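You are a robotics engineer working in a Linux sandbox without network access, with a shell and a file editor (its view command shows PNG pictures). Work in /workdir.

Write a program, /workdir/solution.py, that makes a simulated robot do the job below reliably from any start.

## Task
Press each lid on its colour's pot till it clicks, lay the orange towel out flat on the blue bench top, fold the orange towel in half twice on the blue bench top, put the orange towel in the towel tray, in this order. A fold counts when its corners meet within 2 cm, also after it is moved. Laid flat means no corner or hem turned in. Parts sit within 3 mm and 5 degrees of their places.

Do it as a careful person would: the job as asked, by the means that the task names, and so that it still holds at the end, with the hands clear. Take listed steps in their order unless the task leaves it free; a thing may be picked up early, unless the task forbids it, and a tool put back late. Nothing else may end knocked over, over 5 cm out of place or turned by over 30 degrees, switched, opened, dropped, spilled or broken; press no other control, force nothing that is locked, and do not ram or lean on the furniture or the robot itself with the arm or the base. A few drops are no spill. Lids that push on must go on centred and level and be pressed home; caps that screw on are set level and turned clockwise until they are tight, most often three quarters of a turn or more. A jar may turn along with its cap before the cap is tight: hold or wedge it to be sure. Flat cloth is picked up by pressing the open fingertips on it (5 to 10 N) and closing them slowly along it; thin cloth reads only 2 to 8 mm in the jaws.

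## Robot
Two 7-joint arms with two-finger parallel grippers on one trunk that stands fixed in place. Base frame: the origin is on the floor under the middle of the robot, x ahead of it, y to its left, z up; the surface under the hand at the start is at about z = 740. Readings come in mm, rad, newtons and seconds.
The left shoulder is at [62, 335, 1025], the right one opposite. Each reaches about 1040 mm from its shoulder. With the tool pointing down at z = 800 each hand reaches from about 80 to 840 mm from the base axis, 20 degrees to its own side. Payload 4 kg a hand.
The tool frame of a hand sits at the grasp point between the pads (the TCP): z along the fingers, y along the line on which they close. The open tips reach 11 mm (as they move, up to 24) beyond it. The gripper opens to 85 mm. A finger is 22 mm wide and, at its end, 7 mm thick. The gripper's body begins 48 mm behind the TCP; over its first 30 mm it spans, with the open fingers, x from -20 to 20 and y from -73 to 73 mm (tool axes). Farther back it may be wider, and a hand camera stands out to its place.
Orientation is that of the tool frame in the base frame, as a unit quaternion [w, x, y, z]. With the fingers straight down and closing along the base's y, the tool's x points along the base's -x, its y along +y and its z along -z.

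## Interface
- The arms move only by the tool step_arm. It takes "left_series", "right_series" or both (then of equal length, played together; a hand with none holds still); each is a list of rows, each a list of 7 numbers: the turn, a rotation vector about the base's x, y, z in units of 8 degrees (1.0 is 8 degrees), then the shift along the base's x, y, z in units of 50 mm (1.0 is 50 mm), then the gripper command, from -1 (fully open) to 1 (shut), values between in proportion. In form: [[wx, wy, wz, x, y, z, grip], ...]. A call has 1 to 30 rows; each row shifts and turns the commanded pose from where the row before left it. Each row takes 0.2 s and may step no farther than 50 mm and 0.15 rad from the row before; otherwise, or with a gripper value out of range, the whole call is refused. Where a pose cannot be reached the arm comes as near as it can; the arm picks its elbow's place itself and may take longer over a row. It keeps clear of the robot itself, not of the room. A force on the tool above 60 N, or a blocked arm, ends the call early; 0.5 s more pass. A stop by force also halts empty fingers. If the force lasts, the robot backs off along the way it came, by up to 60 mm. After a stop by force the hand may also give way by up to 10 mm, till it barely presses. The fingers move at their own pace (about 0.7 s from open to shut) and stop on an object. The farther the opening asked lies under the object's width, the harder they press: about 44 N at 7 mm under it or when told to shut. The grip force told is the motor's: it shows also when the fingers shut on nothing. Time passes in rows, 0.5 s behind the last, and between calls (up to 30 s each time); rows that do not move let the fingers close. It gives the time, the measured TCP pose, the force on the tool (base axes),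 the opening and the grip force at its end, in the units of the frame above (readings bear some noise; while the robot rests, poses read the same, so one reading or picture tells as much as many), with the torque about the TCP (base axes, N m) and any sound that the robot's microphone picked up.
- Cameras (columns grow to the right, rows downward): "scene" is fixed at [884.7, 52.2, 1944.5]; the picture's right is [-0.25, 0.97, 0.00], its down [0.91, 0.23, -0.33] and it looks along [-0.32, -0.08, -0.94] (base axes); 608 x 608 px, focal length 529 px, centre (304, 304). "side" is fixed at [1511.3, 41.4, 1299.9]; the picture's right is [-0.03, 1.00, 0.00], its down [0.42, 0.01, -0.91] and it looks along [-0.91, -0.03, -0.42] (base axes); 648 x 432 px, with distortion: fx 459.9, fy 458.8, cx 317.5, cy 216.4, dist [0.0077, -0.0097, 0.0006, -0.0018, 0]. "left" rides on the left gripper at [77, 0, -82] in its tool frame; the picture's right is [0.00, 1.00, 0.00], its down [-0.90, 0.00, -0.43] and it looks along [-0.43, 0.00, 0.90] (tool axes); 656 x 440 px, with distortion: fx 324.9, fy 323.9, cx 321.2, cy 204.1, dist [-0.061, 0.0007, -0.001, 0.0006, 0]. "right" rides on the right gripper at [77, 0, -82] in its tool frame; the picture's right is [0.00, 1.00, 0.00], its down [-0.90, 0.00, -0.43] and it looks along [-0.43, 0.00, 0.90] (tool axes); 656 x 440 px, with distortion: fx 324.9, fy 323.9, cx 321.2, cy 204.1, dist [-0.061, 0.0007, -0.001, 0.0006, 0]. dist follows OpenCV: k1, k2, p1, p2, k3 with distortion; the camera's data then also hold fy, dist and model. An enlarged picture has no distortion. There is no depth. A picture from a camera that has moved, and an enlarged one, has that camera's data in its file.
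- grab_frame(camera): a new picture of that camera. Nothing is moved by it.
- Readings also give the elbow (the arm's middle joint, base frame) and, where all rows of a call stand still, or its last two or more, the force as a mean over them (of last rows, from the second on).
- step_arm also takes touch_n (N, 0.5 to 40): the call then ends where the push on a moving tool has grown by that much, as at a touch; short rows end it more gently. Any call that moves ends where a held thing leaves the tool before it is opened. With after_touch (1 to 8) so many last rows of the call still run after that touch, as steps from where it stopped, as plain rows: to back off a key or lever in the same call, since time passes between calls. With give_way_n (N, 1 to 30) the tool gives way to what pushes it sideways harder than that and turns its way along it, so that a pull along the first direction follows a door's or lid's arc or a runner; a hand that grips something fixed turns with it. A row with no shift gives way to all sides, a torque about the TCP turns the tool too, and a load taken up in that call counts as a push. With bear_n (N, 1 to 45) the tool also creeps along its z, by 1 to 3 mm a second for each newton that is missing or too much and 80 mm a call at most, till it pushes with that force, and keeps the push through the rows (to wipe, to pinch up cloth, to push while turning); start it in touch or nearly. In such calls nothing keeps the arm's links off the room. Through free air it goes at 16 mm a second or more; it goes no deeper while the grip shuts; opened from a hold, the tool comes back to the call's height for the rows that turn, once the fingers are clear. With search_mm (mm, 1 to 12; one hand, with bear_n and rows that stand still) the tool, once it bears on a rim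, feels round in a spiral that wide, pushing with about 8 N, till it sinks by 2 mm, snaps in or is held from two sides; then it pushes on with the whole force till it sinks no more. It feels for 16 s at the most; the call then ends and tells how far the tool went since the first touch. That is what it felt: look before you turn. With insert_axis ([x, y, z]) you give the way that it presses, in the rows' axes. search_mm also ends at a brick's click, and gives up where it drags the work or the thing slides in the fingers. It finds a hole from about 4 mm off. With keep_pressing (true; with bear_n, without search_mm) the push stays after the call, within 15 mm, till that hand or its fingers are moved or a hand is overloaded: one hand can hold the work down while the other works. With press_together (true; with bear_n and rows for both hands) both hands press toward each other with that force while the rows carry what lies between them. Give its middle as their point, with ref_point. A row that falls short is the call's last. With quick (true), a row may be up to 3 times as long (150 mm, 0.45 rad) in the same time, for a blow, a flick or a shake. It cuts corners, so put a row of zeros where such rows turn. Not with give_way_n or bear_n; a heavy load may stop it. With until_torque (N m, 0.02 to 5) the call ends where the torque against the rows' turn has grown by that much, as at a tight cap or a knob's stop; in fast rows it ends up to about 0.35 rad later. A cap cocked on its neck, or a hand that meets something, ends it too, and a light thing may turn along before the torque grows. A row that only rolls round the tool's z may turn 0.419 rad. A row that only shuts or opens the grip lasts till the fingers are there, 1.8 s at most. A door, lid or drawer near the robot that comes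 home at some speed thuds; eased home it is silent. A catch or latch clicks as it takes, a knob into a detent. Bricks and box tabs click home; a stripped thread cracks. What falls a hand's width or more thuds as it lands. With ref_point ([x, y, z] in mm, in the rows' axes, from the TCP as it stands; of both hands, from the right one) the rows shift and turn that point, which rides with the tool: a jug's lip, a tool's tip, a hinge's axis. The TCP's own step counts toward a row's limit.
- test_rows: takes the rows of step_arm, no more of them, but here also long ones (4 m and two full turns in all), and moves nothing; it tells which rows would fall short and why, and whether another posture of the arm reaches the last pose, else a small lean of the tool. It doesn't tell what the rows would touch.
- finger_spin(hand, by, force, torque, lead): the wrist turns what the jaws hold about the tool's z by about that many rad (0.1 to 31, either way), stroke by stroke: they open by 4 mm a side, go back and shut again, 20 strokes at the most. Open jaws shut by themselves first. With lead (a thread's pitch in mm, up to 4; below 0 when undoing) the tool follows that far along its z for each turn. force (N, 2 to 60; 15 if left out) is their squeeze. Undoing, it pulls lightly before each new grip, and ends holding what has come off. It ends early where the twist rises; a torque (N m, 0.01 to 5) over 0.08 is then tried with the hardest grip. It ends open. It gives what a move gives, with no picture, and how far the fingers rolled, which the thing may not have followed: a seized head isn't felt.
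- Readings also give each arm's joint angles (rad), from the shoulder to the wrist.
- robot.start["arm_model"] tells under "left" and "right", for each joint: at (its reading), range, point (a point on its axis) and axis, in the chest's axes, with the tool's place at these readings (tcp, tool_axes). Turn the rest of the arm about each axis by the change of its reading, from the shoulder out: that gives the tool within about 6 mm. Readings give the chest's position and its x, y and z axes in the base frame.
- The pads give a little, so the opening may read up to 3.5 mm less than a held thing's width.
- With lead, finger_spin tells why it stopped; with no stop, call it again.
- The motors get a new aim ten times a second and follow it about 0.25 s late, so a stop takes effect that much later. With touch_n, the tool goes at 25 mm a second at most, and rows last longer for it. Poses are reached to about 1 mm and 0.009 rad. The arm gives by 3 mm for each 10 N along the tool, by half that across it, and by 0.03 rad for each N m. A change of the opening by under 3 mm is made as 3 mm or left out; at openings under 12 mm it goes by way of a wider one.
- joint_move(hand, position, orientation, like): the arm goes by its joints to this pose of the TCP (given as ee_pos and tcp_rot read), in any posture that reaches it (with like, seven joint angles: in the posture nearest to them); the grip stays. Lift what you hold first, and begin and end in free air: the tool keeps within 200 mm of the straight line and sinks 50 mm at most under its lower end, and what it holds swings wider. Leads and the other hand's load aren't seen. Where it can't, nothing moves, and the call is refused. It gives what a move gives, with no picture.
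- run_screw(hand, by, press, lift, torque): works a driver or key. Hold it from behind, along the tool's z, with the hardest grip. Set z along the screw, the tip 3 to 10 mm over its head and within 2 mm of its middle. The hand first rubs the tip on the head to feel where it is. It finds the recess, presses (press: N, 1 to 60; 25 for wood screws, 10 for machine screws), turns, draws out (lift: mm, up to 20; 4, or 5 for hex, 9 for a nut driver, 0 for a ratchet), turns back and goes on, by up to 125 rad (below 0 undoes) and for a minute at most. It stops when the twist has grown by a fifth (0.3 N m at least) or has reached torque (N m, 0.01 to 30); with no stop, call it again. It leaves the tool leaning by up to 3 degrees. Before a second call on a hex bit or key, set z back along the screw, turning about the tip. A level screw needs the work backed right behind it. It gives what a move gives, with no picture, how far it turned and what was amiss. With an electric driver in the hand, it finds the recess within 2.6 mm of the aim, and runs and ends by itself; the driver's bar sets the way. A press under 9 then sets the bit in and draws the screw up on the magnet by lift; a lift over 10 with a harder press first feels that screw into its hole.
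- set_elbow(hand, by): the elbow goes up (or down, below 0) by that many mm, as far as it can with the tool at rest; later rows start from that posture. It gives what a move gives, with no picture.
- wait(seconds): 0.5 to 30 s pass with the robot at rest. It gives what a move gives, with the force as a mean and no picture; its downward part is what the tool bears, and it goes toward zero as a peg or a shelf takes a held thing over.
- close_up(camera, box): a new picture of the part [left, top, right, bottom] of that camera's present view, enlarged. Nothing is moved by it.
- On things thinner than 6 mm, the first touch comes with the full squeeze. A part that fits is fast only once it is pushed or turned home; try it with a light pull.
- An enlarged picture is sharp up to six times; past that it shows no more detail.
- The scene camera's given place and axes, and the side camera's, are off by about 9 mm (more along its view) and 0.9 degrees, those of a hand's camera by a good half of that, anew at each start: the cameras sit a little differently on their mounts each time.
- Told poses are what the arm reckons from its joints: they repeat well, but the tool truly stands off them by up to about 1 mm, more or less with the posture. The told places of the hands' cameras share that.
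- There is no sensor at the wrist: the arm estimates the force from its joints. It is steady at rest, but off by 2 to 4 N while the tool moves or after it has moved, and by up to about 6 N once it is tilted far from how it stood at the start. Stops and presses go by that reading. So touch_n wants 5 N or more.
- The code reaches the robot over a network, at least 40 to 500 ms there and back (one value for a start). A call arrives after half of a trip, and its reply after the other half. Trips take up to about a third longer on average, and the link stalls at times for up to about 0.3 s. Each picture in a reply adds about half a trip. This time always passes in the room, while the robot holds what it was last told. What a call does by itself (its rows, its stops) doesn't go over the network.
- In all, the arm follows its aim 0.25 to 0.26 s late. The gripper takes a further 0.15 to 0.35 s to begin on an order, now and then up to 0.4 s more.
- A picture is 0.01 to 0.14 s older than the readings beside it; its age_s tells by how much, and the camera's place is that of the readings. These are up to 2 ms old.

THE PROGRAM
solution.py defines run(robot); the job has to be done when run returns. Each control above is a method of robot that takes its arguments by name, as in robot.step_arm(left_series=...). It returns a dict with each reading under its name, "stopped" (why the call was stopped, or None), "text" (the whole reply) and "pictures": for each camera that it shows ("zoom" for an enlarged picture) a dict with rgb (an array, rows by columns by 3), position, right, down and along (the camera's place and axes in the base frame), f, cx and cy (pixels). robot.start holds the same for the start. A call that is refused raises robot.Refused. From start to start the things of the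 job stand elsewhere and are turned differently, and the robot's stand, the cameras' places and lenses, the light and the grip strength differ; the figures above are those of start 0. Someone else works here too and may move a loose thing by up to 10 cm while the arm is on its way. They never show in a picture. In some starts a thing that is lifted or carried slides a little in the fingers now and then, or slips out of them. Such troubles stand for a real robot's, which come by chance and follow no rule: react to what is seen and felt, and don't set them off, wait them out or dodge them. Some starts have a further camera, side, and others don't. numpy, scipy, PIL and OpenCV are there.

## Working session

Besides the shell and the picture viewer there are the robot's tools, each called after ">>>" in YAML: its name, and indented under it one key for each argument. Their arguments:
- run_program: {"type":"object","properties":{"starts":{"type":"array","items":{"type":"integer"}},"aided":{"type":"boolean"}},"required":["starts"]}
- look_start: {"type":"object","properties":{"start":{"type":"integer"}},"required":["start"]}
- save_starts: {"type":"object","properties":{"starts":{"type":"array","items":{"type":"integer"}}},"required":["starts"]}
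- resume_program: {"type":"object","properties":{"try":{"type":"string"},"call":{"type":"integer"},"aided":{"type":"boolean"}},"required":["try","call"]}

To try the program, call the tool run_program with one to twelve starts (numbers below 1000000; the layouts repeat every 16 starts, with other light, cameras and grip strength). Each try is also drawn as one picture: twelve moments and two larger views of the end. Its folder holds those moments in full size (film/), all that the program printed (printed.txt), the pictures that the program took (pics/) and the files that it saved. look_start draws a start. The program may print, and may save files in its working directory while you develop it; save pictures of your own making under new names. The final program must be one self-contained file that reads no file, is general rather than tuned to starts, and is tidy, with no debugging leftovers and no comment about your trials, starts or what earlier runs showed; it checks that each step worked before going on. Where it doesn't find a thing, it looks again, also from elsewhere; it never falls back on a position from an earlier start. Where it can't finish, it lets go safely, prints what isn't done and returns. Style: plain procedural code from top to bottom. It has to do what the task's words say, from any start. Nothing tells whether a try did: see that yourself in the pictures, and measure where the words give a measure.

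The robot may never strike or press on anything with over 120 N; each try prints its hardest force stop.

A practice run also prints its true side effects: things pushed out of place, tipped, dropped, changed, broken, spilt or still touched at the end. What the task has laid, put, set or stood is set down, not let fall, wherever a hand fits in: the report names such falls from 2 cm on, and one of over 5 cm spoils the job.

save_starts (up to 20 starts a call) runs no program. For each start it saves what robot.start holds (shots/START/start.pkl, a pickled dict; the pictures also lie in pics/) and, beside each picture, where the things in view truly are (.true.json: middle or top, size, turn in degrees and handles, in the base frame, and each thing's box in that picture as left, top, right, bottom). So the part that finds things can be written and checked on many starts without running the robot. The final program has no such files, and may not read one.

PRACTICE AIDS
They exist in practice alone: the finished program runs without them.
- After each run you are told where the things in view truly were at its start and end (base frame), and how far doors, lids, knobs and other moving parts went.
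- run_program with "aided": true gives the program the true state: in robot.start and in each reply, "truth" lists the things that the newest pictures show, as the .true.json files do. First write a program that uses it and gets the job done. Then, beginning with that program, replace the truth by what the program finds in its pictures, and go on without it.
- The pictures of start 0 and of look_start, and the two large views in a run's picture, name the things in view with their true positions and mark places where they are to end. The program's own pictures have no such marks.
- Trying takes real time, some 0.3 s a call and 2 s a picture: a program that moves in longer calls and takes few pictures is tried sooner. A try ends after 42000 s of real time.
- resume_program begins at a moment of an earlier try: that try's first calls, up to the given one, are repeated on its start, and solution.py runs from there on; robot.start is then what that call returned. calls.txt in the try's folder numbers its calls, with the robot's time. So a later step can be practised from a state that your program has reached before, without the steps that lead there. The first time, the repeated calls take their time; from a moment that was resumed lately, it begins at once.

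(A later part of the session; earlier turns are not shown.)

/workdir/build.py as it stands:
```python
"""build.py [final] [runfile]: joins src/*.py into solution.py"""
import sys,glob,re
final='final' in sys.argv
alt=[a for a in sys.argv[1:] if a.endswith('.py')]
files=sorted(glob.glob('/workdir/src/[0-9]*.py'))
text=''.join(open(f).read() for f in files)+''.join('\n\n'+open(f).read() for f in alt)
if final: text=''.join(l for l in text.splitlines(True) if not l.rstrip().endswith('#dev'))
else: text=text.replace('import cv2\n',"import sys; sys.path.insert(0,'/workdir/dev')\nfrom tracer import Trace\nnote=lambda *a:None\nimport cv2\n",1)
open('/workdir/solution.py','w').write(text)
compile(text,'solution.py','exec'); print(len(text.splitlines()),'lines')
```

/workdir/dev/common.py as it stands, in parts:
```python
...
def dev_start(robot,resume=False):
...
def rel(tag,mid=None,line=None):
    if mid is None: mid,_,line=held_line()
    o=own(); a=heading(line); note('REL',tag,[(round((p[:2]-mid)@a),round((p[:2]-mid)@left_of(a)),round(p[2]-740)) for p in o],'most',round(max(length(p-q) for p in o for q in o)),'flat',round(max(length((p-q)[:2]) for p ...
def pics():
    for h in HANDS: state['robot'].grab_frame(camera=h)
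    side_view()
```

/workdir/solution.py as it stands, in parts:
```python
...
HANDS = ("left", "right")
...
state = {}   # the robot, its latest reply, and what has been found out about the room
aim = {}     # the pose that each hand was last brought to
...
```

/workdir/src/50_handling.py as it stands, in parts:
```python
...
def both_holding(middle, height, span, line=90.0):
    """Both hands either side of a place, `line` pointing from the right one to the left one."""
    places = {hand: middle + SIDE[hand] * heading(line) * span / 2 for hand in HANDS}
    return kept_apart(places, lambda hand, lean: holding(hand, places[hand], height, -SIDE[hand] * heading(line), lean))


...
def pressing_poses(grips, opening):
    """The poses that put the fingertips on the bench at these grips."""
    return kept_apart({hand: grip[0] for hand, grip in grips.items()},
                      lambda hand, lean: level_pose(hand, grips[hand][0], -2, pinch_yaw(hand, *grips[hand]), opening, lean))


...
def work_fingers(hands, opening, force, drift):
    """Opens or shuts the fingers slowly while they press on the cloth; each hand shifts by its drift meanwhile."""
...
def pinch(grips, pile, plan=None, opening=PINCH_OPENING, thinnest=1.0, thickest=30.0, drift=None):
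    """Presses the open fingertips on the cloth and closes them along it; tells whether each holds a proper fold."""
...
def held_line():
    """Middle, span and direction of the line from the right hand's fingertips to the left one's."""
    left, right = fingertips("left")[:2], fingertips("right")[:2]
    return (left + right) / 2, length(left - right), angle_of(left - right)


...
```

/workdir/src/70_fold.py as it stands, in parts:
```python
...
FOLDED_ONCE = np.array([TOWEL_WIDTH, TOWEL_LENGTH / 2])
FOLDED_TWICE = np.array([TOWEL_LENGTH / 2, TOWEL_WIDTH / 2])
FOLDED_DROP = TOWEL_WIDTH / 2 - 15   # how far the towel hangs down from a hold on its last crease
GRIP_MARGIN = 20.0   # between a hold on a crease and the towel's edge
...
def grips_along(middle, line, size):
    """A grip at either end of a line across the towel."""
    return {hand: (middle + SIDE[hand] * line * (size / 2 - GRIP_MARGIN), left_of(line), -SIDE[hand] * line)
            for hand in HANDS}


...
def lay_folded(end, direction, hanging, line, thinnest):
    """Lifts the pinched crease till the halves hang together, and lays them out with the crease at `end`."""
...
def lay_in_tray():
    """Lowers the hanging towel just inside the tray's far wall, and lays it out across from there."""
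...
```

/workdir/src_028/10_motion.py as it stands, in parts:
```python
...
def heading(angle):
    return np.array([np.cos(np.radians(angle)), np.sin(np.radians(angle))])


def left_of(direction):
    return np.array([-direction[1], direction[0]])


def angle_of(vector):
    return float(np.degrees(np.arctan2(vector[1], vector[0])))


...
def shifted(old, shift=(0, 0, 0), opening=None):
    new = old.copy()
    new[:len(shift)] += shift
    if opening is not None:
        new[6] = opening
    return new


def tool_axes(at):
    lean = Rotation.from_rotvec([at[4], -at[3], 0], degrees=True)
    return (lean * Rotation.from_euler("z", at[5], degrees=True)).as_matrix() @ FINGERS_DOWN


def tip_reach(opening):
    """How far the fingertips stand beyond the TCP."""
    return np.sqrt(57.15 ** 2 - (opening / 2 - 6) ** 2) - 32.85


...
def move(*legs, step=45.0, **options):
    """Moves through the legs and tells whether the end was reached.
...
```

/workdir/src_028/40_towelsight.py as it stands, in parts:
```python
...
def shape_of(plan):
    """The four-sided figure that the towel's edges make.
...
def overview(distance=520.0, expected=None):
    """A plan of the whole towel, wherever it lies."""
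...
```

```bash
cd /workdir; grep -vE "lid \(|^     [lr] " runs/032_start1/trace.txt | cut -c1-240
```

```text
1 step travel<look<look_down left_=3 t=264.6 real=6
     towel [[507, 197, 744], [691, -23, 754], [697, -28, 741], [504, 198, 743]] open=0.51 top=754.0
2 step snap<look<look_down left_=1 t=265.5 real=9
3 grab snap<look<look_down<overview camer=left
## REPORT overview hems 287 297 sides 3 15 diag 295 290 top 754.0 open 0.51 [[507, 197, 4], [691, -23, 14], [697, -28, 1], [504, 198, 3]]
## shape [520.  17.] -50 [292.6 217.4] [1.7 2.8] [4.7 2.7 0.4 0.4] 1.7
4 step travel<touch_down left_=10 t=268.5 real=21
5 step travel<touch_down right=14 t=272.1 real=32
6 step touch_down<pinch left_=2 right=2 t=273.1 real=35
7 step touch_down<pinch left_=4 right=4 touch=6 t=274.8 real=46
     !! stopped in row 4 (left hand): the force on the tool changed by as much as was asked; the commanded pose now lies on the row's line, as far along as the tool got
     towel [[508, 197, 744], [691, -23, 754], [697, -28, 741], [505, 197, 743]] open=0.51 top=754.0
8 step work_fingers<pinch left_=13 right=13 bear_=9 t=287.0 real=173
     towel [[525, 179, 743], [673, -3, 755], [685, -22, 741], [525, 179, 742]] open=0.43 top=760.0
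## closed [(7.6, 16.3), (4.9, 10.7)]
9 step pinch left_=6 right=6 t=288.8 real=195
     towel [[524, 178, 744], [672, -5, 755], [684, -24, 741], [525, 179, 742]] open=0.44 top=763.0
## pinched left [584.  74.] w 7.2 g 15.6 lean 8 twist -180
## pinched right [453. -38.] w 4.9 g 10.4 lean 24 twist -180
## REL eased [(108, 118, 4), (101, -117, 15), (97, -139, 1), (109, 118, 2)] most 258 flat 258 top 763.0 [(7.2, 15.6, 0.7), (4.9, 10.4, 0.2)]
10 step carry<hoist<lay_folded left_=2 right=2 t=289.9 real=207
     towel [[527, 173, 743], [668, -1, 755], [681, -23, 741], [528, 173, 742]] open=0.42 top=784.0
11 step carry<hoist<lay_folded left_=14 right=14 t=293.4 real=245
     towel [[626, -95, 785], [623, -126, 781], [613, -109, 745], [621, -107, 779]] open=0.08 top=913.0
## REPORT hanging hems 31 35 sides 14 41 diag 44 19 top 913.0 open 0.08 [[626, -95, 45], [623, -126, 41], [613, -109, 5], [621, -107, 39]]
12 step carry<lay_folded left_=4 right=4 t=294.9 real=260
     towel [[626, -104, 769], [623, -130, 765], [612, -137, 741], [622, -112, 762]] open=0.08 top=896.0
13 step carry<lay_folded left_=16 right=16 t=299.4 real=314
     towel [[632, 32, 744], [621, 10, 762], [615, -20, 741], [627, 13, 743]] open=0.25 top=763.0
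## REPORT laid hems 30 35 sides 20 37 diag 55 20 top 763.0 open 0.25 [[632, 32, 4], [621, 10, 22], [615, -20, 1], [627, 13, 3]]
14 step leave_crease<lay_folded left_=8 right=8 t=301.6 real=333
     towel [[635, 42, 744], [627, 26, 758], [617, -8, 741], [629, 24, 744]] open=0.28 top=767.0
## REL released [(115, -120, 4), (108, -136, 18), (98, -170, 1), (110, -138, 4)] most 53 flat 53 top 767.0 [(30.4, 0.0, 0.2), (29.5, 0.1, 0.4)]
15 grab pics camer=left
16 grab pics camer=right
17 step travel<park<look_down right=18 t=306.3 real=349
18 step travel<look<look_down left_=13 t=309.6 real=356
19 step snap<look<look_down left_=1 t=310.4 real=358
20 grab snap<look<look_down<overview camer=left
## REPORT overview hems 23 34 sides 19 39 diag 53 14 top 767.0 open 0.28 [[635, 42, 4], [627, 26, 18], [617, -8, 1], [629, 24, 4]]
## shape [524.  82.] -4 [217.1 159.1] [11.1 23.6] [ 2.1  4.9  5.2 15.9] 2.5
21 step travel<touch_down left_=15 t=314.4 real=366
22 step travel<touch_down right=18 t=318.8 real=374
23 step touch_down<pinch left_=1 right=1 t=319.6 real=375
24 step touch_down<pinch left_=7 right=7 touch=6 t=321.8 real=389
     !! stopped in row 7 (right hand): the force on the tool changed by as much as was asked; the commanded pose now lies on the row's line, as far along as the tool got
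     towel [[635, 42, 744], [626, 26, 758], [617, -9, 741], [629, 24, 744]] open=0.28 top=761.0
25 step work_fingers<pinch left_=10 right=10 bear_=9 t=324.4 real=415
     towel [[630, 35, 744], [620, 20, 760], [609, -14, 741], [623, 17, 745]] open=0.26 top=763.0
## closed [(5.2, 36.6), (4.3, 7.0)]
26 step pinch left_=6 right=6 t=326.2 real=438
     towel [[631, 34, 744], [620, 18, 758], [609, -15, 741], [624, 16, 745]] open=0.26 top=769.0
## pinched left [616. 147.] w 5.2 g 37.1 lean 0 twist 0
## pinched right [443. 159.] w 2.0 g 36.5 lean 12 twist 180
27 step pinch left_=3 right=3 t=327.4 real=453
     towel [[631, 34, 744], [619, 18, 758], [607, -16, 741], [623, 16, 745]] open=0.26 top=764.0
28 step work_fingers<pinch left_=10 right=10 bear_=6 t=330.0 real=487
     towel [[631, 30, 744], [619, 15, 758], [608, -19, 741], [624, 13, 745]] open=0.26 top=763.0
29 step withdraw<pinch left_=3 right=3 t=331.2 real=496
     towel [[632, 32, 744], [619, 16, 759], [608, -18, 741], [624, 14, 745]] open=0.28 top=763.0
## REL eased [(116, -115, 4), (104, -132, 19), (96, -167, 1), (109, -134, 5)] most 56 flat 55 top 763.0 [(40.3, 0.1, 0.3), (40.3, 0.0, -0.5)]
30 grab pics camer=left
31 grab pics camer=right
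```

```bash
cd /workdir; sed -n '/^7 step/,/^12 step/p' runs/032_start1/trace.txt | cut -c1-200; ls runs/032_start1 runs/032_start1/film; cat dev/show.py
```

```text
7 step touch_down<pinch left_=4 right=4 touch=6 t=274.8 real=46
     l [587.1, 75.4, 764.0] F=[-0.1, 0.7, 3.8] w=55.6 g=0.1 q=[0.0, 1.1, -0.8, 1.2, 0.6, 1.1, 1.6]
     r [447.2, -43.1, 765.0] F=[-1.2, 0.7, 2.7] w=54.7 g=0.5 q=[0.5, 0.7, -0.1, 2.2, -0.3, -0.1, 0.4]
     !! stopped in row 4 (left hand): the force on the tool changed by as much as was asked; the commanded pose now lies on the row's line, as far along as the tool got
     towel [[508, 197, 744], [691, -23, 754], [697, -28, 741], [505, 197, 743]] open=0.51 top=754.0
8 step work_fingers<pinch left_=13 right=13 bear_=9 t=287.0 real=173
     l [587.5, 74.8, 768.0] F=[-2.8, 0.6, 10.2] w=7.6 g=16.3 q=[0.0, 1.1, -0.8, 1.2, 0.6, 1.1, 1.6]
     r [450.3, -42.2, 768.5] F=[-0.9, 0.6, 10.0] w=4.9 g=10.7 q=[0.5, 0.7, -0.1, 2.2, -0.3, -0.1, 0.4]
     towel [[525, 179, 743], [673, -3, 755], [685, -22, 741], [525, 179, 742]] open=0.43 top=760.0
## closed [(7.6, 16.3), (4.9, 10.7)]
9 step pinch left_=6 right=6 t=288.8 real=195
     l [586.1, 75.7, 774.2] F=[-1.2, -1.2, 0.7] w=7.2 g=15.6 q=[0.0, 1.1, -0.8, 1.2, 0.6, 1.1, 1.7]
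     r [447.8, -43.1, 775.0] F=[-1.5, 1.9, 0.2] w=4.9 g=10.4 q=[0.5, 0.7, -0.1, 2.2, -0.3, -0.1, 0.4]
     towel [[524, 178, 744], [672, -5, 755], [684, -24, 741], [525, 179, 742]] open=0.44 top=763.0
## pinched left [584.  74.] w 7.2 g 15.6 lean 8 twist -180
## pinched right [453. -38.] w 4.9 g 10.4 lean 24 twist -180
## REL eased [(108, 118, 4), (101, -117, 15), (97, -139, 1), (109, 118, 2)] most 258 flat 258 top 763.0 [(7.2, 15.6, 0.7), (4.9, 10.4, 0.2)]
10 step carry<hoist<lay_folded left_=2 right=2 t=289.9 real=207
     l [586.6, 75.2, 794.9] F=[-0.7, -1.0, 0.8] w=7.2 g=15.3 q=[0.0, 1.1, -0.8, 1.2, 0.6, 1.2, 1.7]
     r [447.6, -42.7, 795.2] F=[-1.0, 1.0, -0.9] w=4.9 g=10.5 q=[0.5, 0.6, -0.1, 2.2, -0.3, -0.0, 0.4]
     towel [[527, 173, 743], [668, -1, 755], [681, -23, 741], [528, 173, 742]] open=0.42 top=784.0
11 step carry<hoist<lay_folded left_=14 right=14 t=293.4 real=245
     l [602.9, -108.2, 920.6] F=[-0.4, -0.7, 0.3] w=6.8 g=13.2 q=[0.5, 1.1, -0.8, 0.5, 0.7, 1.6, 2.2]
     r [423.8, -109.8, 923.5] F=[-1.3, 1.9, 0.3] w=4.9 g=9.9 q=[1.8, 0.5, 1.3, 2.2, -0.6, 0.4, -0.1]
     towel [[626, -95, 785], [623, -126, 781], [613, -109, 745], [621, -107, 779]] open=0.08 top=913.0
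## REPORT hanging hems 31 35 sides 14 41 diag 44 19 top 913.0 open 0.08 [[626, -95, 45], [623, -126, 41], [613, -109, 5], [621, -107, 39]]
12 step carry<lay_folded left_=4 right=4 t=294.9 real=260
runs/032_start1:
calls.txt
film
film.png
pics
printed.txt
shot_003.pkl
shot_015.pkl
shot_016.pkl
shot_020.pkl
shot_030.pkl
shot_031.pkl
solution.py
trace.txt

runs/032_start1/film:
00_263s.png
01_263s.png
02_287s.png
03_287s.png
04_287s.png
05_306s.png
06_306s.png
07_324s.png
08_324s.png
09_324s.png
10_332s.png
11_332s.png
"""show.py RUN a-b,c cols size: plans (or raw pictures for fixed cameras) of shots"""
import sys; sys.path.insert(0,'/workdir/dev')
from viz import *
cols=int(sys.argv[2]); size=int(sys.argv[3]); ims=[]
for item in sys.argv[1].split(' '):
    run,sel=item.split(':'); raw=sel.endswith('r'); sel=sel.rstrip('r')
    for f in sorted(glob.glob(f'/workdir/runs/{run}/shot_*.pkl')):
        n=int(f[-7:-4])
        if any(int(p.split('-')[0])<=n<=int(p.split('-')[-1]) for p in sel.split(',')):
            v=shot(f)
            if v['hand'] in s.HANDS and not raw: ims.append(draw(v,size))
            else:
                im=(v['rgb'][...,::-1]*255).astype(np.uint8)
                if v['hand']=='side' and im.shape[1]==648: im=im[:,108:540]
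                k=size/max(im.shape[:2]); im=cv2.resize(im,None,fx=k,fy=k,interpolation=cv2.INTER_AREA)
                im=cv2.copyMakeBorder(im,0,size-im.shape[0],0,size-im.shape[1],0); cv2.putText(im,v['name'],(4,16),0,.5,(0,255,255),2); ims.append(im)
grid(ims,cols); print(len(ims))
```

```bash
cd /workdir; cat > dev/exp12.py <<'E'
OPENING, OFFSET, FORCE, STEP = 68, 2, 9, 5
def close_on(hands,opening,force,step):
    rows=[]
    n=round(opening/step)
    for k,width in enumerate(np.linspace(opening,0,n+1)[1:],1):
        rows.append({h:shifted(aim[h],tool_axes(aim[h])[:,2]*(tip_reach(opening)-tip_reach(width))+[0.25*(k%2),0,0],width) for h in hands})
    move({'rows':2},*rows,bear_n=force)
def run(robot):
    dev_start(robot,True)
    centre,along=np.array([519.7,17.0]),heading(-50.2)
    line=left_of(along)
    grips=grips_along(centre+OFFSET*left_of(line),line,FOLDED_ONCE[1])
    poses=pressing_poses(grips,OPENING)
    move({h:shifted(poses[h],[0,0,130]) for h in HANDS},{h:shifted(poses[h],[0,0,14]) for h in HANDS})
    move(poses,step=5,touch_n=6); rel('down')
    close_on(HANDS,OPENING,FORCE,STEP); rel('closed')
    move({h:shifted(aim[h],[0,0,12]) for h in HANDS},{'rows':1},step=4); rel('eased')
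    pics()
E
python3 build.py dev/common.py dev/exp12.py
```

```text
1474 lines
```

>>> resume_program:
  try: "022_start1"
  call: 103
  aided: true

```text
start 1: the program ran to its end; ended at 280 s after 6 calls; force stops 0; side effects: cu towel is still touched; picture: runs/033_start1/film.png
truly, at the start (base frame, mm): red pot lid middle [498.0, -451.0, 746.0], turned -143.0 degrees; yellow pot lid middle [761.0, -437.0, 746.0], turned 164.0 degrees; green pot lid middle [372.0, -310.0, 746.0], turned 126.0 degrees; purple pot lid middle [460.0, -354.0, 746.0], turned -104.0 degrees; orange towel middle [543.0, 25.0, 758.0], its own corners [[528.0, -24.0, 741.0], [603.0, -65.0, 762.0], [643.0, 60.0, 741.0], [446.0, 154.0, 741.0]], 26% lying open; blue bench top top [680.0, 50.0, 740.0], turned -90.0 degrees; tray top [537.0, 434.0, 744.0], turned -109.0 degrees; towel tray middle [537.0, 434.0, 757.0], turned -109.0 degrees
truly, at the end (base frame, mm): red pot lid middle [498.0, -451.0, 746.0], turned -143.0 degrees; yellow pot lid middle [761.0, -437.0, 746.0], turned 164.0 degrees; green pot lid middle [372.0, -310.0, 746.0], turned 126.0 degrees; purple pot lid middle [460.0, -354.0, 746.0], turned -104.0 degrees; orange towel middle [522.0, 23.0, 746.0], its own corners [[528.0, 175.0, 744.0], [669.0, 11.0, 752.0], [677.0, 5.0, 741.0], [528.0, 176.0, 742.0]], 41% lying open; blue bench top top [680.0, 50.0, 740.0], turned -90.0 degrees; tray top [537.0, 434.0, 744.0], turned -109.0 degrees; towel tray middle [537.0, 434.0, 757.0], turned -109.0 degrees
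```

```bash
cd /workdir; grep -vE "lid \(|^     towel" runs/033_start1/trace.txt | cut -c1-240
```

```text
1 step  left_=16 right=16 t=267.4 real=11
     l [585.8, 74.9, 769.5] F=[0.2, -1.5, 2.7] w=68.4 g=0.1 q=[0.1, 1.1, -0.8, 1.2, 0.7, 1.1, 1.6]
     r [446.7, -41.0, 771.6] F=[-0.6, 0.9, 0.6] w=68.0 g=0.1 q=[0.5, 0.7, -0.1, 2.2, -0.2, -0.1, 0.3]
2 step  left_=3 right=3 touch=6 t=269.1 real=23
     l [586.2, 74.4, 760.4] F=[-0.5, -0.7, 1.8] w=68.4 g=0.7 q=[0.1, 1.1, -0.8, 1.2, 0.7, 1.1, 1.6]
     r [447.4, -41.2, 762.0] F=[-2.5, 1.3, 1.9] w=68.0 g=0.2 q=[0.5, 0.7, -0.1, 2.2, -0.2, -0.2, 0.3]
     !! stopped in row 3 (right hand): the force on the tool changed by as much as was asked; the commanded pose now lies on the row's line, as far along as the tool got
## REL down [(105, 145, 4), (106, -142, 14), (107, -150, 1), (103, 147, 3)] most 296 flat 296 top 754.0 [(68.4, 0.7, 1.8), (68.0, 0.2, 1.9)]
3 step close_on left_=16 right=16 bear_=9 t=278.1 real=166
     l [587.6, 73.9, 767.3] F=[-0.4, 0.3, 10.0] w=4.0 g=36.1 q=[0.1, 1.1, -0.8, 1.2, 0.7, 1.1, 1.6]
     r [448.2, -41.1, 768.7] F=[-1.0, 0.4, 9.6] w=6.5 g=17.2 q=[0.5, 0.7, -0.1, 2.2, -0.2, -0.1, 0.3]
## REL closed [(105, 115, 4), (111, -104, 12), (113, -113, 1), (103, 116, 4)] most 229 flat 229 top 772.0 [(4.0, 36.1, 10.0), (6.5, 17.2, 9.6)]
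4 step  left_=4 right=4 t=279.5 real=187
     l [585.8, 74.3, 773.3] F=[-0.7, -0.2, -1.3] w=4.0 g=37.6 q=[0.1, 1.1, -0.8, 1.2, 0.6, 1.1, 1.6]
     r [446.1, -42.0, 775.3] F=[0.3, 1.0, 0.4] w=6.5 g=15.9 q=[0.6, 0.7, -0.1, 2.2, -0.2, -0.1, 0.3]
## REL eased [(107, 114, 4), (111, -102, 12), (113, -112, 1), (108, 115, 2)] most 227 flat 227 top 778.0 [(4.0, 37.6, -1.3), (6.5, 15.9, 0.4)]
5 grab pics camer=left
6 grab pics camer=right
```

```bash
cd /workdir; python3 dev/show.py '033_start1:5-6r 030_start1:13-14r' 2 656
```

```text
4
```

View /workdir/v/a.png

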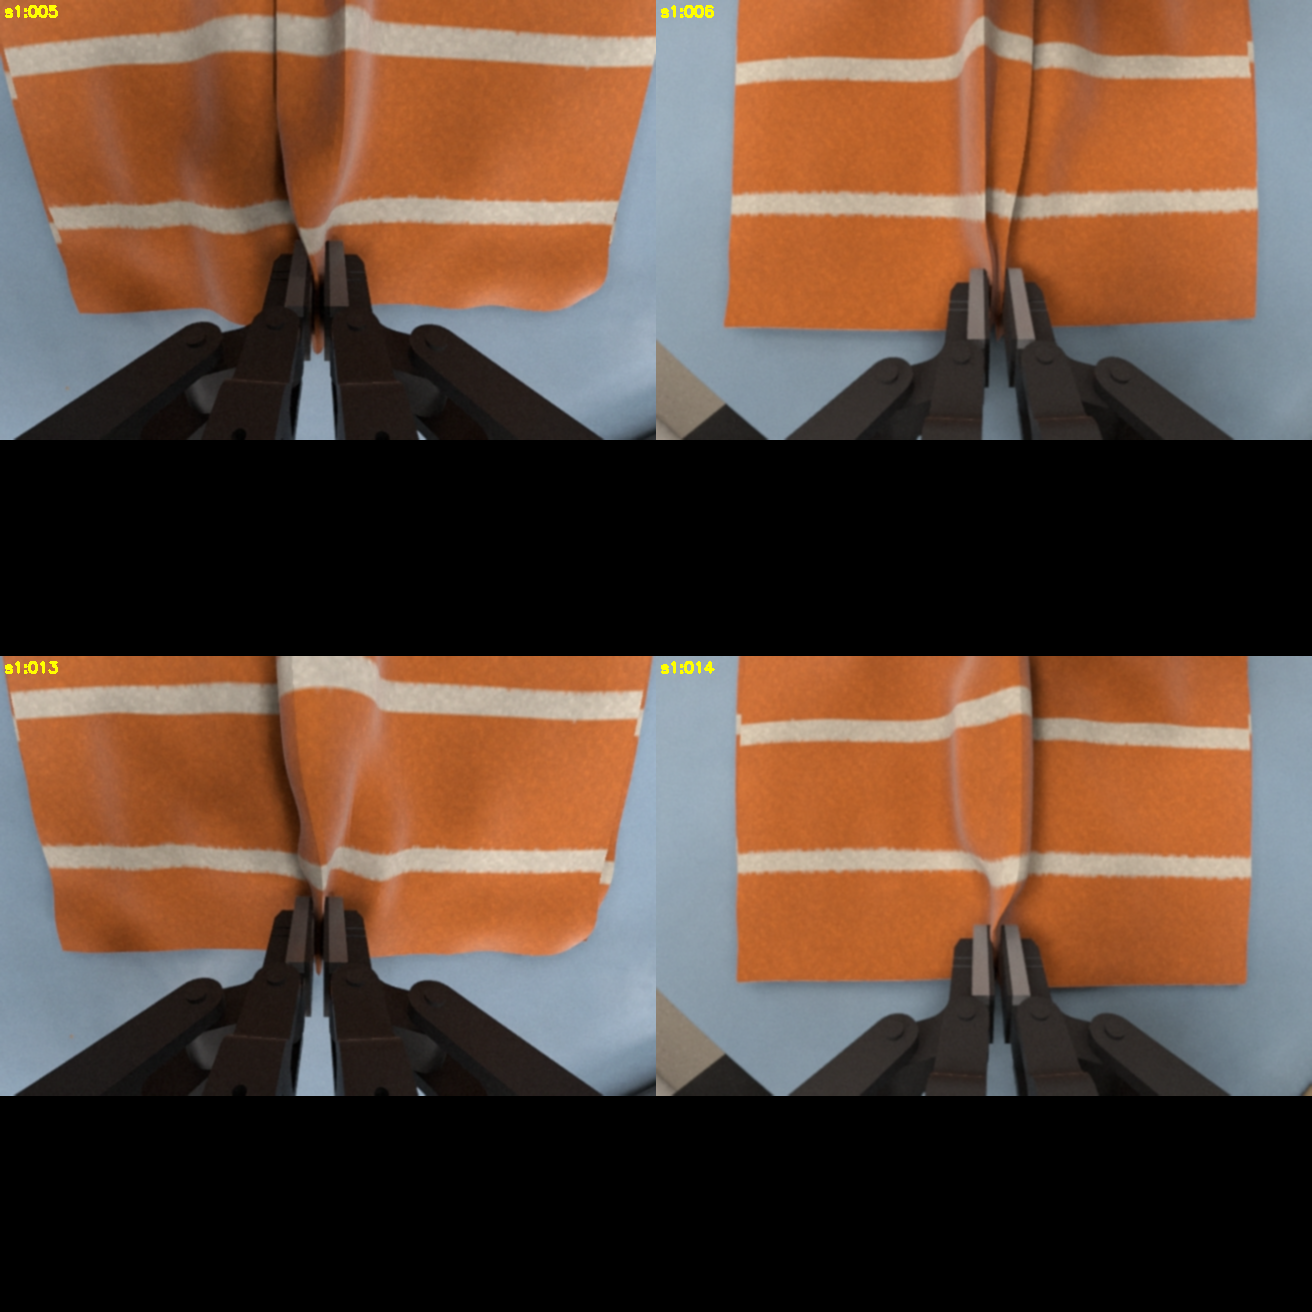

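```bash
cd /workdir; sed -i 's/k=size\/max(im.shape\[:2\]); im=cv2.resize(im,None,fx=k,fy=k,interpolation=cv2.INTER_AREA)/k=size\/max(im.shape[:2]); im=cv2.resize(im,None,fx=k,fy=k,interpolation=cv2.INTER_AREA); H=size if not raw else int(size*0.68)+1; im=im[:H]/; s/im=cv2.copyMakeBorder(im,0,size-im.shape\[0\]/im=cv2.copyMakeBorder(im,0,H-im.shape[0]/' dev/show.py; python3 dev/show.py '032_start1:15,16,20,30,31r' 2 656
```

```text
5
```

View /workdir/v/a.png

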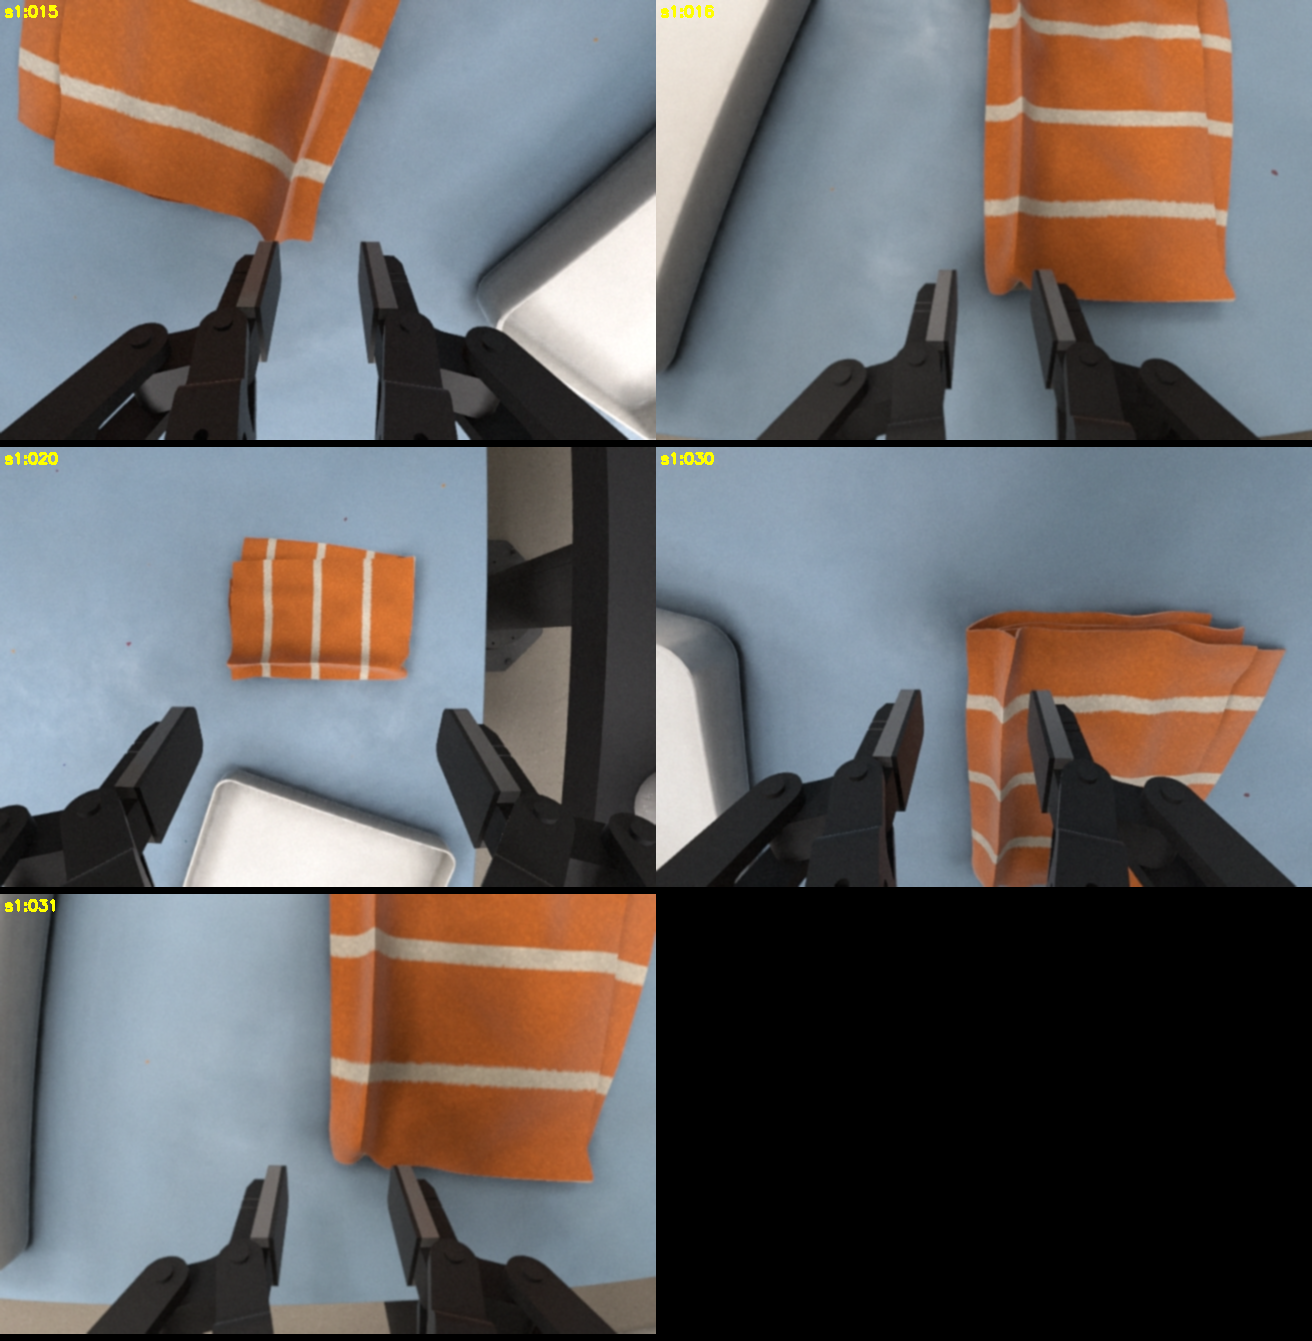

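```bash
cd /workdir; sed -i 's/FOLDED_DROP = TOWEL_WIDTH \/ 2 - 15/FOLDED_DROP = TOWEL_WIDTH \/ 2 - 22/' src/70_fold.py; cat > dev/exp11.py <<'E'
OFFSET = -3
def run(robot):
    dev_start(robot,True)
    centre,along=np.array([519.7,17.0]),heading(-50.2)
    line=left_of(along)
    grips=grips_along(centre+OFFSET*left_of(line),line,FOLDED_ONCE[1])
    move({h:shifted(at,[0,0,130]) for h,at in pressing_poses(grips,68).items()})
    ok=pinch(grips,10,None,68,thinnest=2.85,thickest=12); rel('eased'); pics()
    if not ok: return
    lay_folded(np.array([centre[0], state["middle"] + 80]), heading(90), FOLDED_DROP, 0, 2.85)
    rel('released'); pics()
    plan=overview(400, np.array([centre[0], state["middle"] + 35])); shape=shape_of(plan)
    outward = left_of(shape["along"])
    grips = grips_along(shape["centre"] + (shape["sizes"][1] / 2 - 8) * outward, shape["along"], FOLDED_TWICE[0])
    ok=pinch(grips, 24, None, thinnest=3.4, drift={hand: -17 * outward for hand in HANDS}); rel('eased'); pics()
    if not ok: return
    lay_in_tray(); rel('released'); pics()
    shape_of(overview(400, state["tray"][0]))
E
python3 build.py dev/common.py dev/exp11.py
```

```text
1474 lines
```

>>> resume_program:
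  try: "022_start1"
  call: 103
  aided: true

```text
start 1: the program ran to its end; ended at 331 s after 31 calls; force stops 0; side effects: none; picture: runs/034_start1/film.png
truly, at the start (base frame, mm): red pot lid middle [498.0, -451.0, 746.0], turned -143.0 degrees; yellow pot lid middle [761.0, -437.0, 746.0], turned 164.0 degrees; green pot lid middle [372.0, -310.0, 746.0], turned 126.0 degrees; purple pot lid middle [460.0, -354.0, 746.0], turned -104.0 degrees; orange towel middle [543.0, 25.0, 758.0], its own corners [[528.0, -24.0, 741.0], [603.0, -65.0, 762.0], [643.0, 60.0, 741.0], [446.0, 154.0, 741.0]], 26% lying open; blue bench top top [680.0, 50.0, 740.0], turned -90.0 degrees; tray top [537.0, 434.0, 744.0], turned -109.0 degrees; towel tray middle [537.0, 434.0, 757.0], turned -109.0 degrees
truly, at the end (base frame, mm): red pot lid middle [498.0, -451.0, 746.0], turned -143.0 degrees; yellow pot lid middle [761.0, -437.0, 746.0], turned 164.0 degrees; green pot lid middle [372.0, -310.0, 746.0], turned 126.0 degrees; purple pot lid middle [460.0, -354.0, 746.0], turned -104.0 degrees; orange towel middle [515.0, 64.0, 745.0], its own corners [[615.0, -11.0, 745.0], [609.0, -2.0, 758.0], [578.0, -46.0, 741.0], [607.0, -18.0, 752.0]], 27% lying open; blue bench top top [680.0, 50.0, 740.0], turned -90.0 degrees; tray top [537.0, 434.0, 744.0], turned -109.0 degrees; towel tray middle [537.0, 434.0, 757.0], turned -109.0 degrees
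```

```bash
cd /workdir; grep -vE "lid \(|^     [lr] |^     towel" runs/034_start1/trace.txt | cut -c1-240; python3 dev/show.py '034_start1:1-99r' 3 520
```

```text
1 step  left_=13 right=13 t=267.4 real=9
2 step travel<touch_down left_=2 t=268.4 real=11
3 step travel<touch_down right=2 t=270.2 real=15
4 step touch_down<pinch left_=2 right=2 t=271.2 real=19
5 step touch_down<pinch left_=4 right=4 touch=6 t=272.9 real=33
     !! stopped in row 4 (left hand): the force on the tool changed by as much as was asked; the commanded pose now lies on the row's line, as far along as the tool got
6 step work_fingers<pinch left_=16 right=16 bear_=9 t=283.5 real=192
## closed [(7.2, 15.9), (5.9, 20.9)]
7 step pinch left_=6 right=6 t=285.3 real=223
## pinched left [588.  70.] w 7.2 g 16.0 lean 6 twist 180
## pinched right [455. -41.] w 3.6 g 36.6 lean 24 twist 180
## REL eased [(106, 118, 4), (92, -116, 14), (94, -124, 1), (105, 119, 4)] most 243 flat 243 top 777.0 [(7.2, 16.0, 0.2), (3.6, 36.6, -0.6)]
8 grab pics camer=left
9 grab pics camer=right
10 step carry<hoist<lay_folded left_=2 right=2 t=286.7 real=243
11 step carry<hoist<lay_folded left_=13 right=13 t=290.2 real=302
## REPORT hanging hems 27 40 sides 13 43 diag 47 16 top 920.0 open 0.07 [[625, -113, 35], [607, -133, 35], [591, -110, 3], [618, -123, 30]]
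12 step carry<lay_folded left_=4 right=4 t=291.7 real=329
13 step carry<lay_folded left_=15 right=15 t=296.0 real=401
## REPORT laid hems 26 41 sides 13 41 diag 52 15 top 779.0 open 0.24 [[631, 4, 5], [614, -5, 22], [600, -37, 1], [624, -5, 11]]
14 step leave_crease<lay_folded left_=8 right=8 t=298.9 real=444
## REL released [(109, -133, 5), (95, -138, 19), (77, -173, 1), (102, -142, 13)] most 51 flat 51 top 766.0 [(30.1, 0.1, 1.3), (29.5, 0.2, -0.1)]
15 grab pics camer=left
16 grab pics camer=right
17 step travel<park<look_down right=17 t=303.3 real=460
18 step travel<look<look_down left_=14 t=306.7 real=471
19 step snap<look<look_down left_=1 t=307.5 real=473
20 grab snap<look<look_down<overview camer=left
## REPORT overview hems 20 42 sides 14 43 diag 51 10 top 766.0 open 0.28 [[629, 10, 5], [615, 5, 19], [597, -30, 1], [622, 1, 13]]
## shape [518.  64.] -9 [222.7 151.2] [ 6.4 19. ] [ 5.8 11.8  2.2 23.9] 4.4
21 step travel<touch_down left_=14 t=312.0 real=488
22 step travel<touch_down right=17 t=316.2 real=502
23 step touch_down<pinch left_=1 right=1 t=317.0 real=507
24 step touch_down<pinch left_=7 right=7 touch=6 t=319.2 real=544
     !! stopped in row 7 (right hand): the force on the tool changed by as much as was asked; the commanded pose now lies on the row's line, as far along as the tool got
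25 step work_fingers<pinch left_=10 right=10 bear_=9 t=322.3 real=611
## closed [(6.5, 15.5), (8.5, 26.4)]
26 step pinch left_=6 right=6 t=325.4 real=678
## pinched left [614. 117.] w 2.0 g 37.2 lean 0 twist 0
## pinched right [443. 144.] w 3.2 g 36.9 lean 12 twist -180
27 step pinch left_=3 right=3 t=326.6 real=702
28 step work_fingers<pinch left_=10 right=10 bear_=6 t=329.2 real=758
29 step withdraw<pinch left_=3 right=3 t=330.4 real=772
## REL eased [(111, -128, 5), (104, -120, 18), (80, -169, 1), (104, -136, 12)] most 56 flat 54 top 766.0 [(40.3, 0.0, 0.0), (40.0, 0.0, -0.4)]
30 grab pics camer=left
31 grab pics camer=right
7
```

View /workdir/v/a.png

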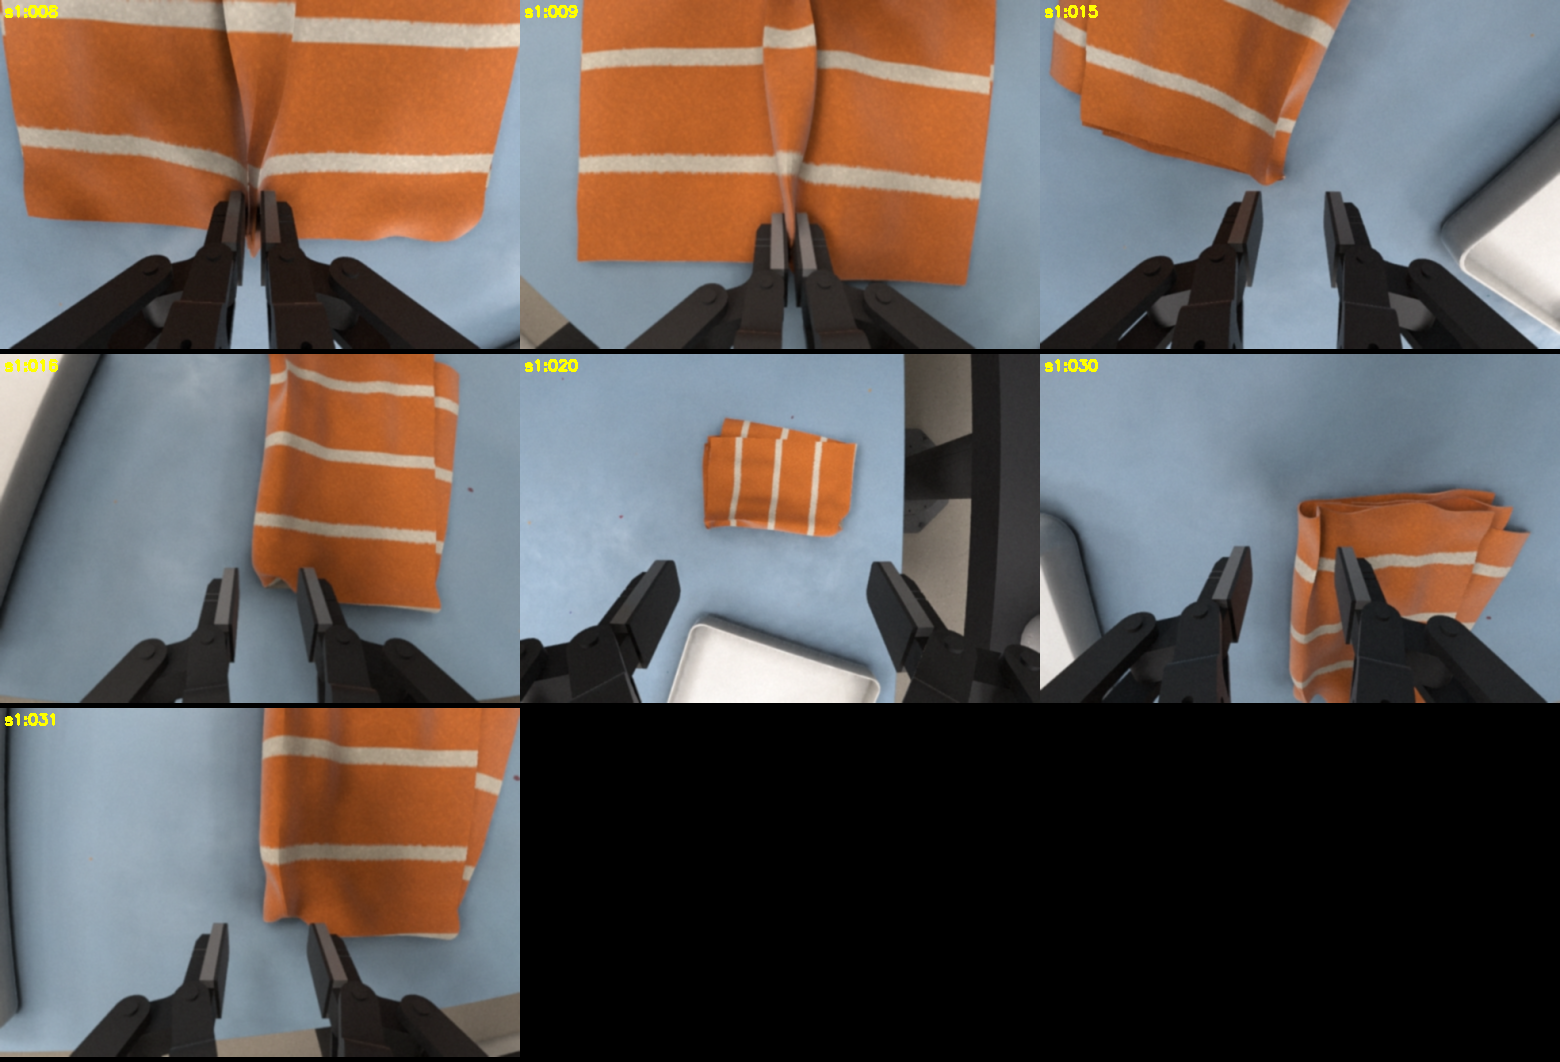

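```bash
cd /workdir; cat > dev/exp13.py <<'E'
OPENING, OFFSET, FORCE = 68, -3, 9
def run(robot):
    dev_start(robot,True)
    centre,along=np.array([519.7,17.0]),heading(-50.2)
    line=left_of(along)
    grips=grips_along(centre+OFFSET*left_of(line),line,FOLDED_ONCE[1])
    poses=pressing_poses(grips,OPENING)
    R=lambda t:rel(t,centre,angle_of(line))
    move({h:shifted(poses[h],[0,0,130]) for h in HANDS},{'right':shifted(poses['right'],[0,0,14]),'left':shifted(poses['left'],[*(45*line),50])})
    move({'right':poses['right']},step=5,touch_n=6); R('down')
    work_fingers(['right'],0,FORCE,{}); R('closed')
    move({'right':shifted(aim['right'],[0,0,12])},{'rows':1},step=4); R('eased'); pics()
    for up in (15,15):
        move({'right':shifted(aim['right'],[0,0,up])},step=8); R('up'); pics()
    move({'left':shifted(poses['left'],[0,0,45])},{'left':shifted(poses['left'],[0,0,14])},step=25)
    move({'left':poses['left']},step=5,touch_n=6); R('down'); pics()
    work_fingers(['left'],0,FORCE,{}); R('closed')
    move({'left':shifted(aim['left'],[0,0,12])},{'rows':1},step=4); R('eased'); pics()
    for hand,(place,closing,lead) in grips.items(): state["twist"][hand]=angle_of(lead)-aim[hand][5]
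    mid,span,ln=held_line()
    move(both_holding(mid,165,span,ln),step=25); rel('hanging')
E
python3 build.py dev/common.py dev/exp13.py
```

```text
1477 lines
```

>>> resume_program:
  try: "022_start1"
  call: 103
  aided: true

```text
start 1: the program ran to its end; ended at 295 s after 21 calls; force stops 0; side effects: cu towel is still touched; picture: runs/035_start1/film.png
truly, at the start (base frame, mm): red pot lid middle [498.0, -451.0, 746.0], turned -143.0 degrees; yellow pot lid middle [761.0, -437.0, 746.0], turned 164.0 degrees; green pot lid middle [372.0, -310.0, 746.0], turned 126.0 degrees; purple pot lid middle [460.0, -354.0, 746.0], turned -104.0 degrees; orange towel middle [543.0, 25.0, 758.0], its own corners [[528.0, -24.0, 741.0], [603.0, -65.0, 762.0], [643.0, 60.0, 741.0], [446.0, 154.0, 741.0]], 26% lying open; blue bench top top [680.0, 50.0, 740.0], turned -90.0 degrees; tray top [537.0, 434.0, 744.0], turned -109.0 degrees; towel tray middle [537.0, 434.0, 757.0], turned -109.0 degrees
truly, at the end (base frame, mm): red pot lid middle [498.0, -451.0, 746.0], turned -143.0 degrees; yellow pot lid middle [761.0, -437.0, 746.0], turned 164.0 degrees; green pot lid middle [372.0, -310.0, 746.0], turned 126.0 degrees; purple pot lid middle [460.0, -354.0, 746.0], turned -104.0 degrees; orange towel middle [520.0, 10.0, 858.0], its own corners [[592.0, 88.0, 792.0], [603.0, 47.0, 800.0], [588.0, 65.0, 774.0], [602.0, 72.0, 790.0]], 7% lying open; blue bench top top [680.0, 50.0, 740.0], turned -90.0 degrees; tray top [537.0, 434.0, 744.0], turned -109.0 degrees; towel tray middle [537.0, 434.0, 757.0], turned -109.0 degrees
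```

```bash
cd /workdir; grep -vE "lid \(|^     [lr] |^     towel|grab" runs/035_start1/trace.txt | cut -c1-240; python3 dev/show.py '035_start1:1-99r' 4 420
```

```text
1 step  left_=16 right=16 t=267.2 real=12
2 step  right=3 touch=6 t=268.8 real=27
     !! stopped in row 3 (right hand): the force on the tool changed by as much as was asked; the commanded pose now lies on the row's line, as far along as the tool got
## REL down [(105, 146, 4), (106, -140, 14), (107, -148, 1), (103, 148, 3)] most 296 flat 296 top 754.0 [(68.4, 0.0, 2.4), (68.0, 0.5, 1.1)]
3 step work_fingers right=16 bear_=9 t=279.6 real=154
## REL closed [(89, 146, 4), (90, -140, 14), (92, -148, 1), (88, 147, 3)] most 295 flat 295 top 770.0 [(68.4, 0.1, 2.4), (6.5, 14.7, 10.1)]
4 step  right=4 t=281.1 real=175
## REL eased [(87, 142, 4), (77, -144, 14), (78, -151, 1), (86, 143, 3)] most 294 flat 294 top 779.0 [(68.4, 0.0, 2.3), (3.6, 36.7, 0.4)]
7 step  right=2 t=282.5 real=199
## REL up [(85, 140, 4), (72, -144, 14), (72, -151, 1), (83, 142, 3)] most 293 flat 293 top 792.0 [(68.4, 0.0, 2.4), (3.6, 36.8, -0.1)]
10 step  right=2 t=283.9 real=220
## REL up [(80, 139, 4), (64, -143, 14), (64, -151, 1), (78, 140, 3)] most 292 flat 292 top 808.0 [(68.4, 0.1, 2.4), (3.6, 36.9, 0.5)]
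13 step  left_=4 t=285.7 real=243
14 step  left_=3 touch=6 t=287.2 real=269
     !! stopped in row 3 (left hand): the force on the tool changed by as much as was asked; the commanded pose now lies on the row's line, as far along as the tool got
## REL down [(80, 139, 4), (64, -143, 14), (64, -151, 1), (78, 140, 3)] most 291 flat 291 top 807.0 [(68.4, 0.3, 1.4), (3.6, 37.3, 0.5)]
17 step work_fingers left_=16 bear_=9 t=291.4 real=373
## REL closed [(94, 111, 4), (79, -115, 13), (78, -129, 1), (92, 112, 3)] most 241 flat 241 top 807.0 [(4.0, 36.8, 10.5), (3.6, 36.9, 0.4)]
18 step  left_=4 t=292.8 real=409
## REL eased [(93, 111, 4), (79, -117, 13), (77, -129, 1), (92, 112, 3)] most 242 flat 242 top 807.0 [(4.0, 36.4, 2.1), (3.6, 36.7, 0.6)]
21 step  left_=7 right=7 t=295.2 real=470
## REL hanging [(101, 11, 52), (83, -26, 60), (82, -4, 34), (97, -8, 50)] most 42 flat 41 top 936.0 [(4.0, 36.3, 0.8), (3.6, 36.5, 0.3)]
10
```

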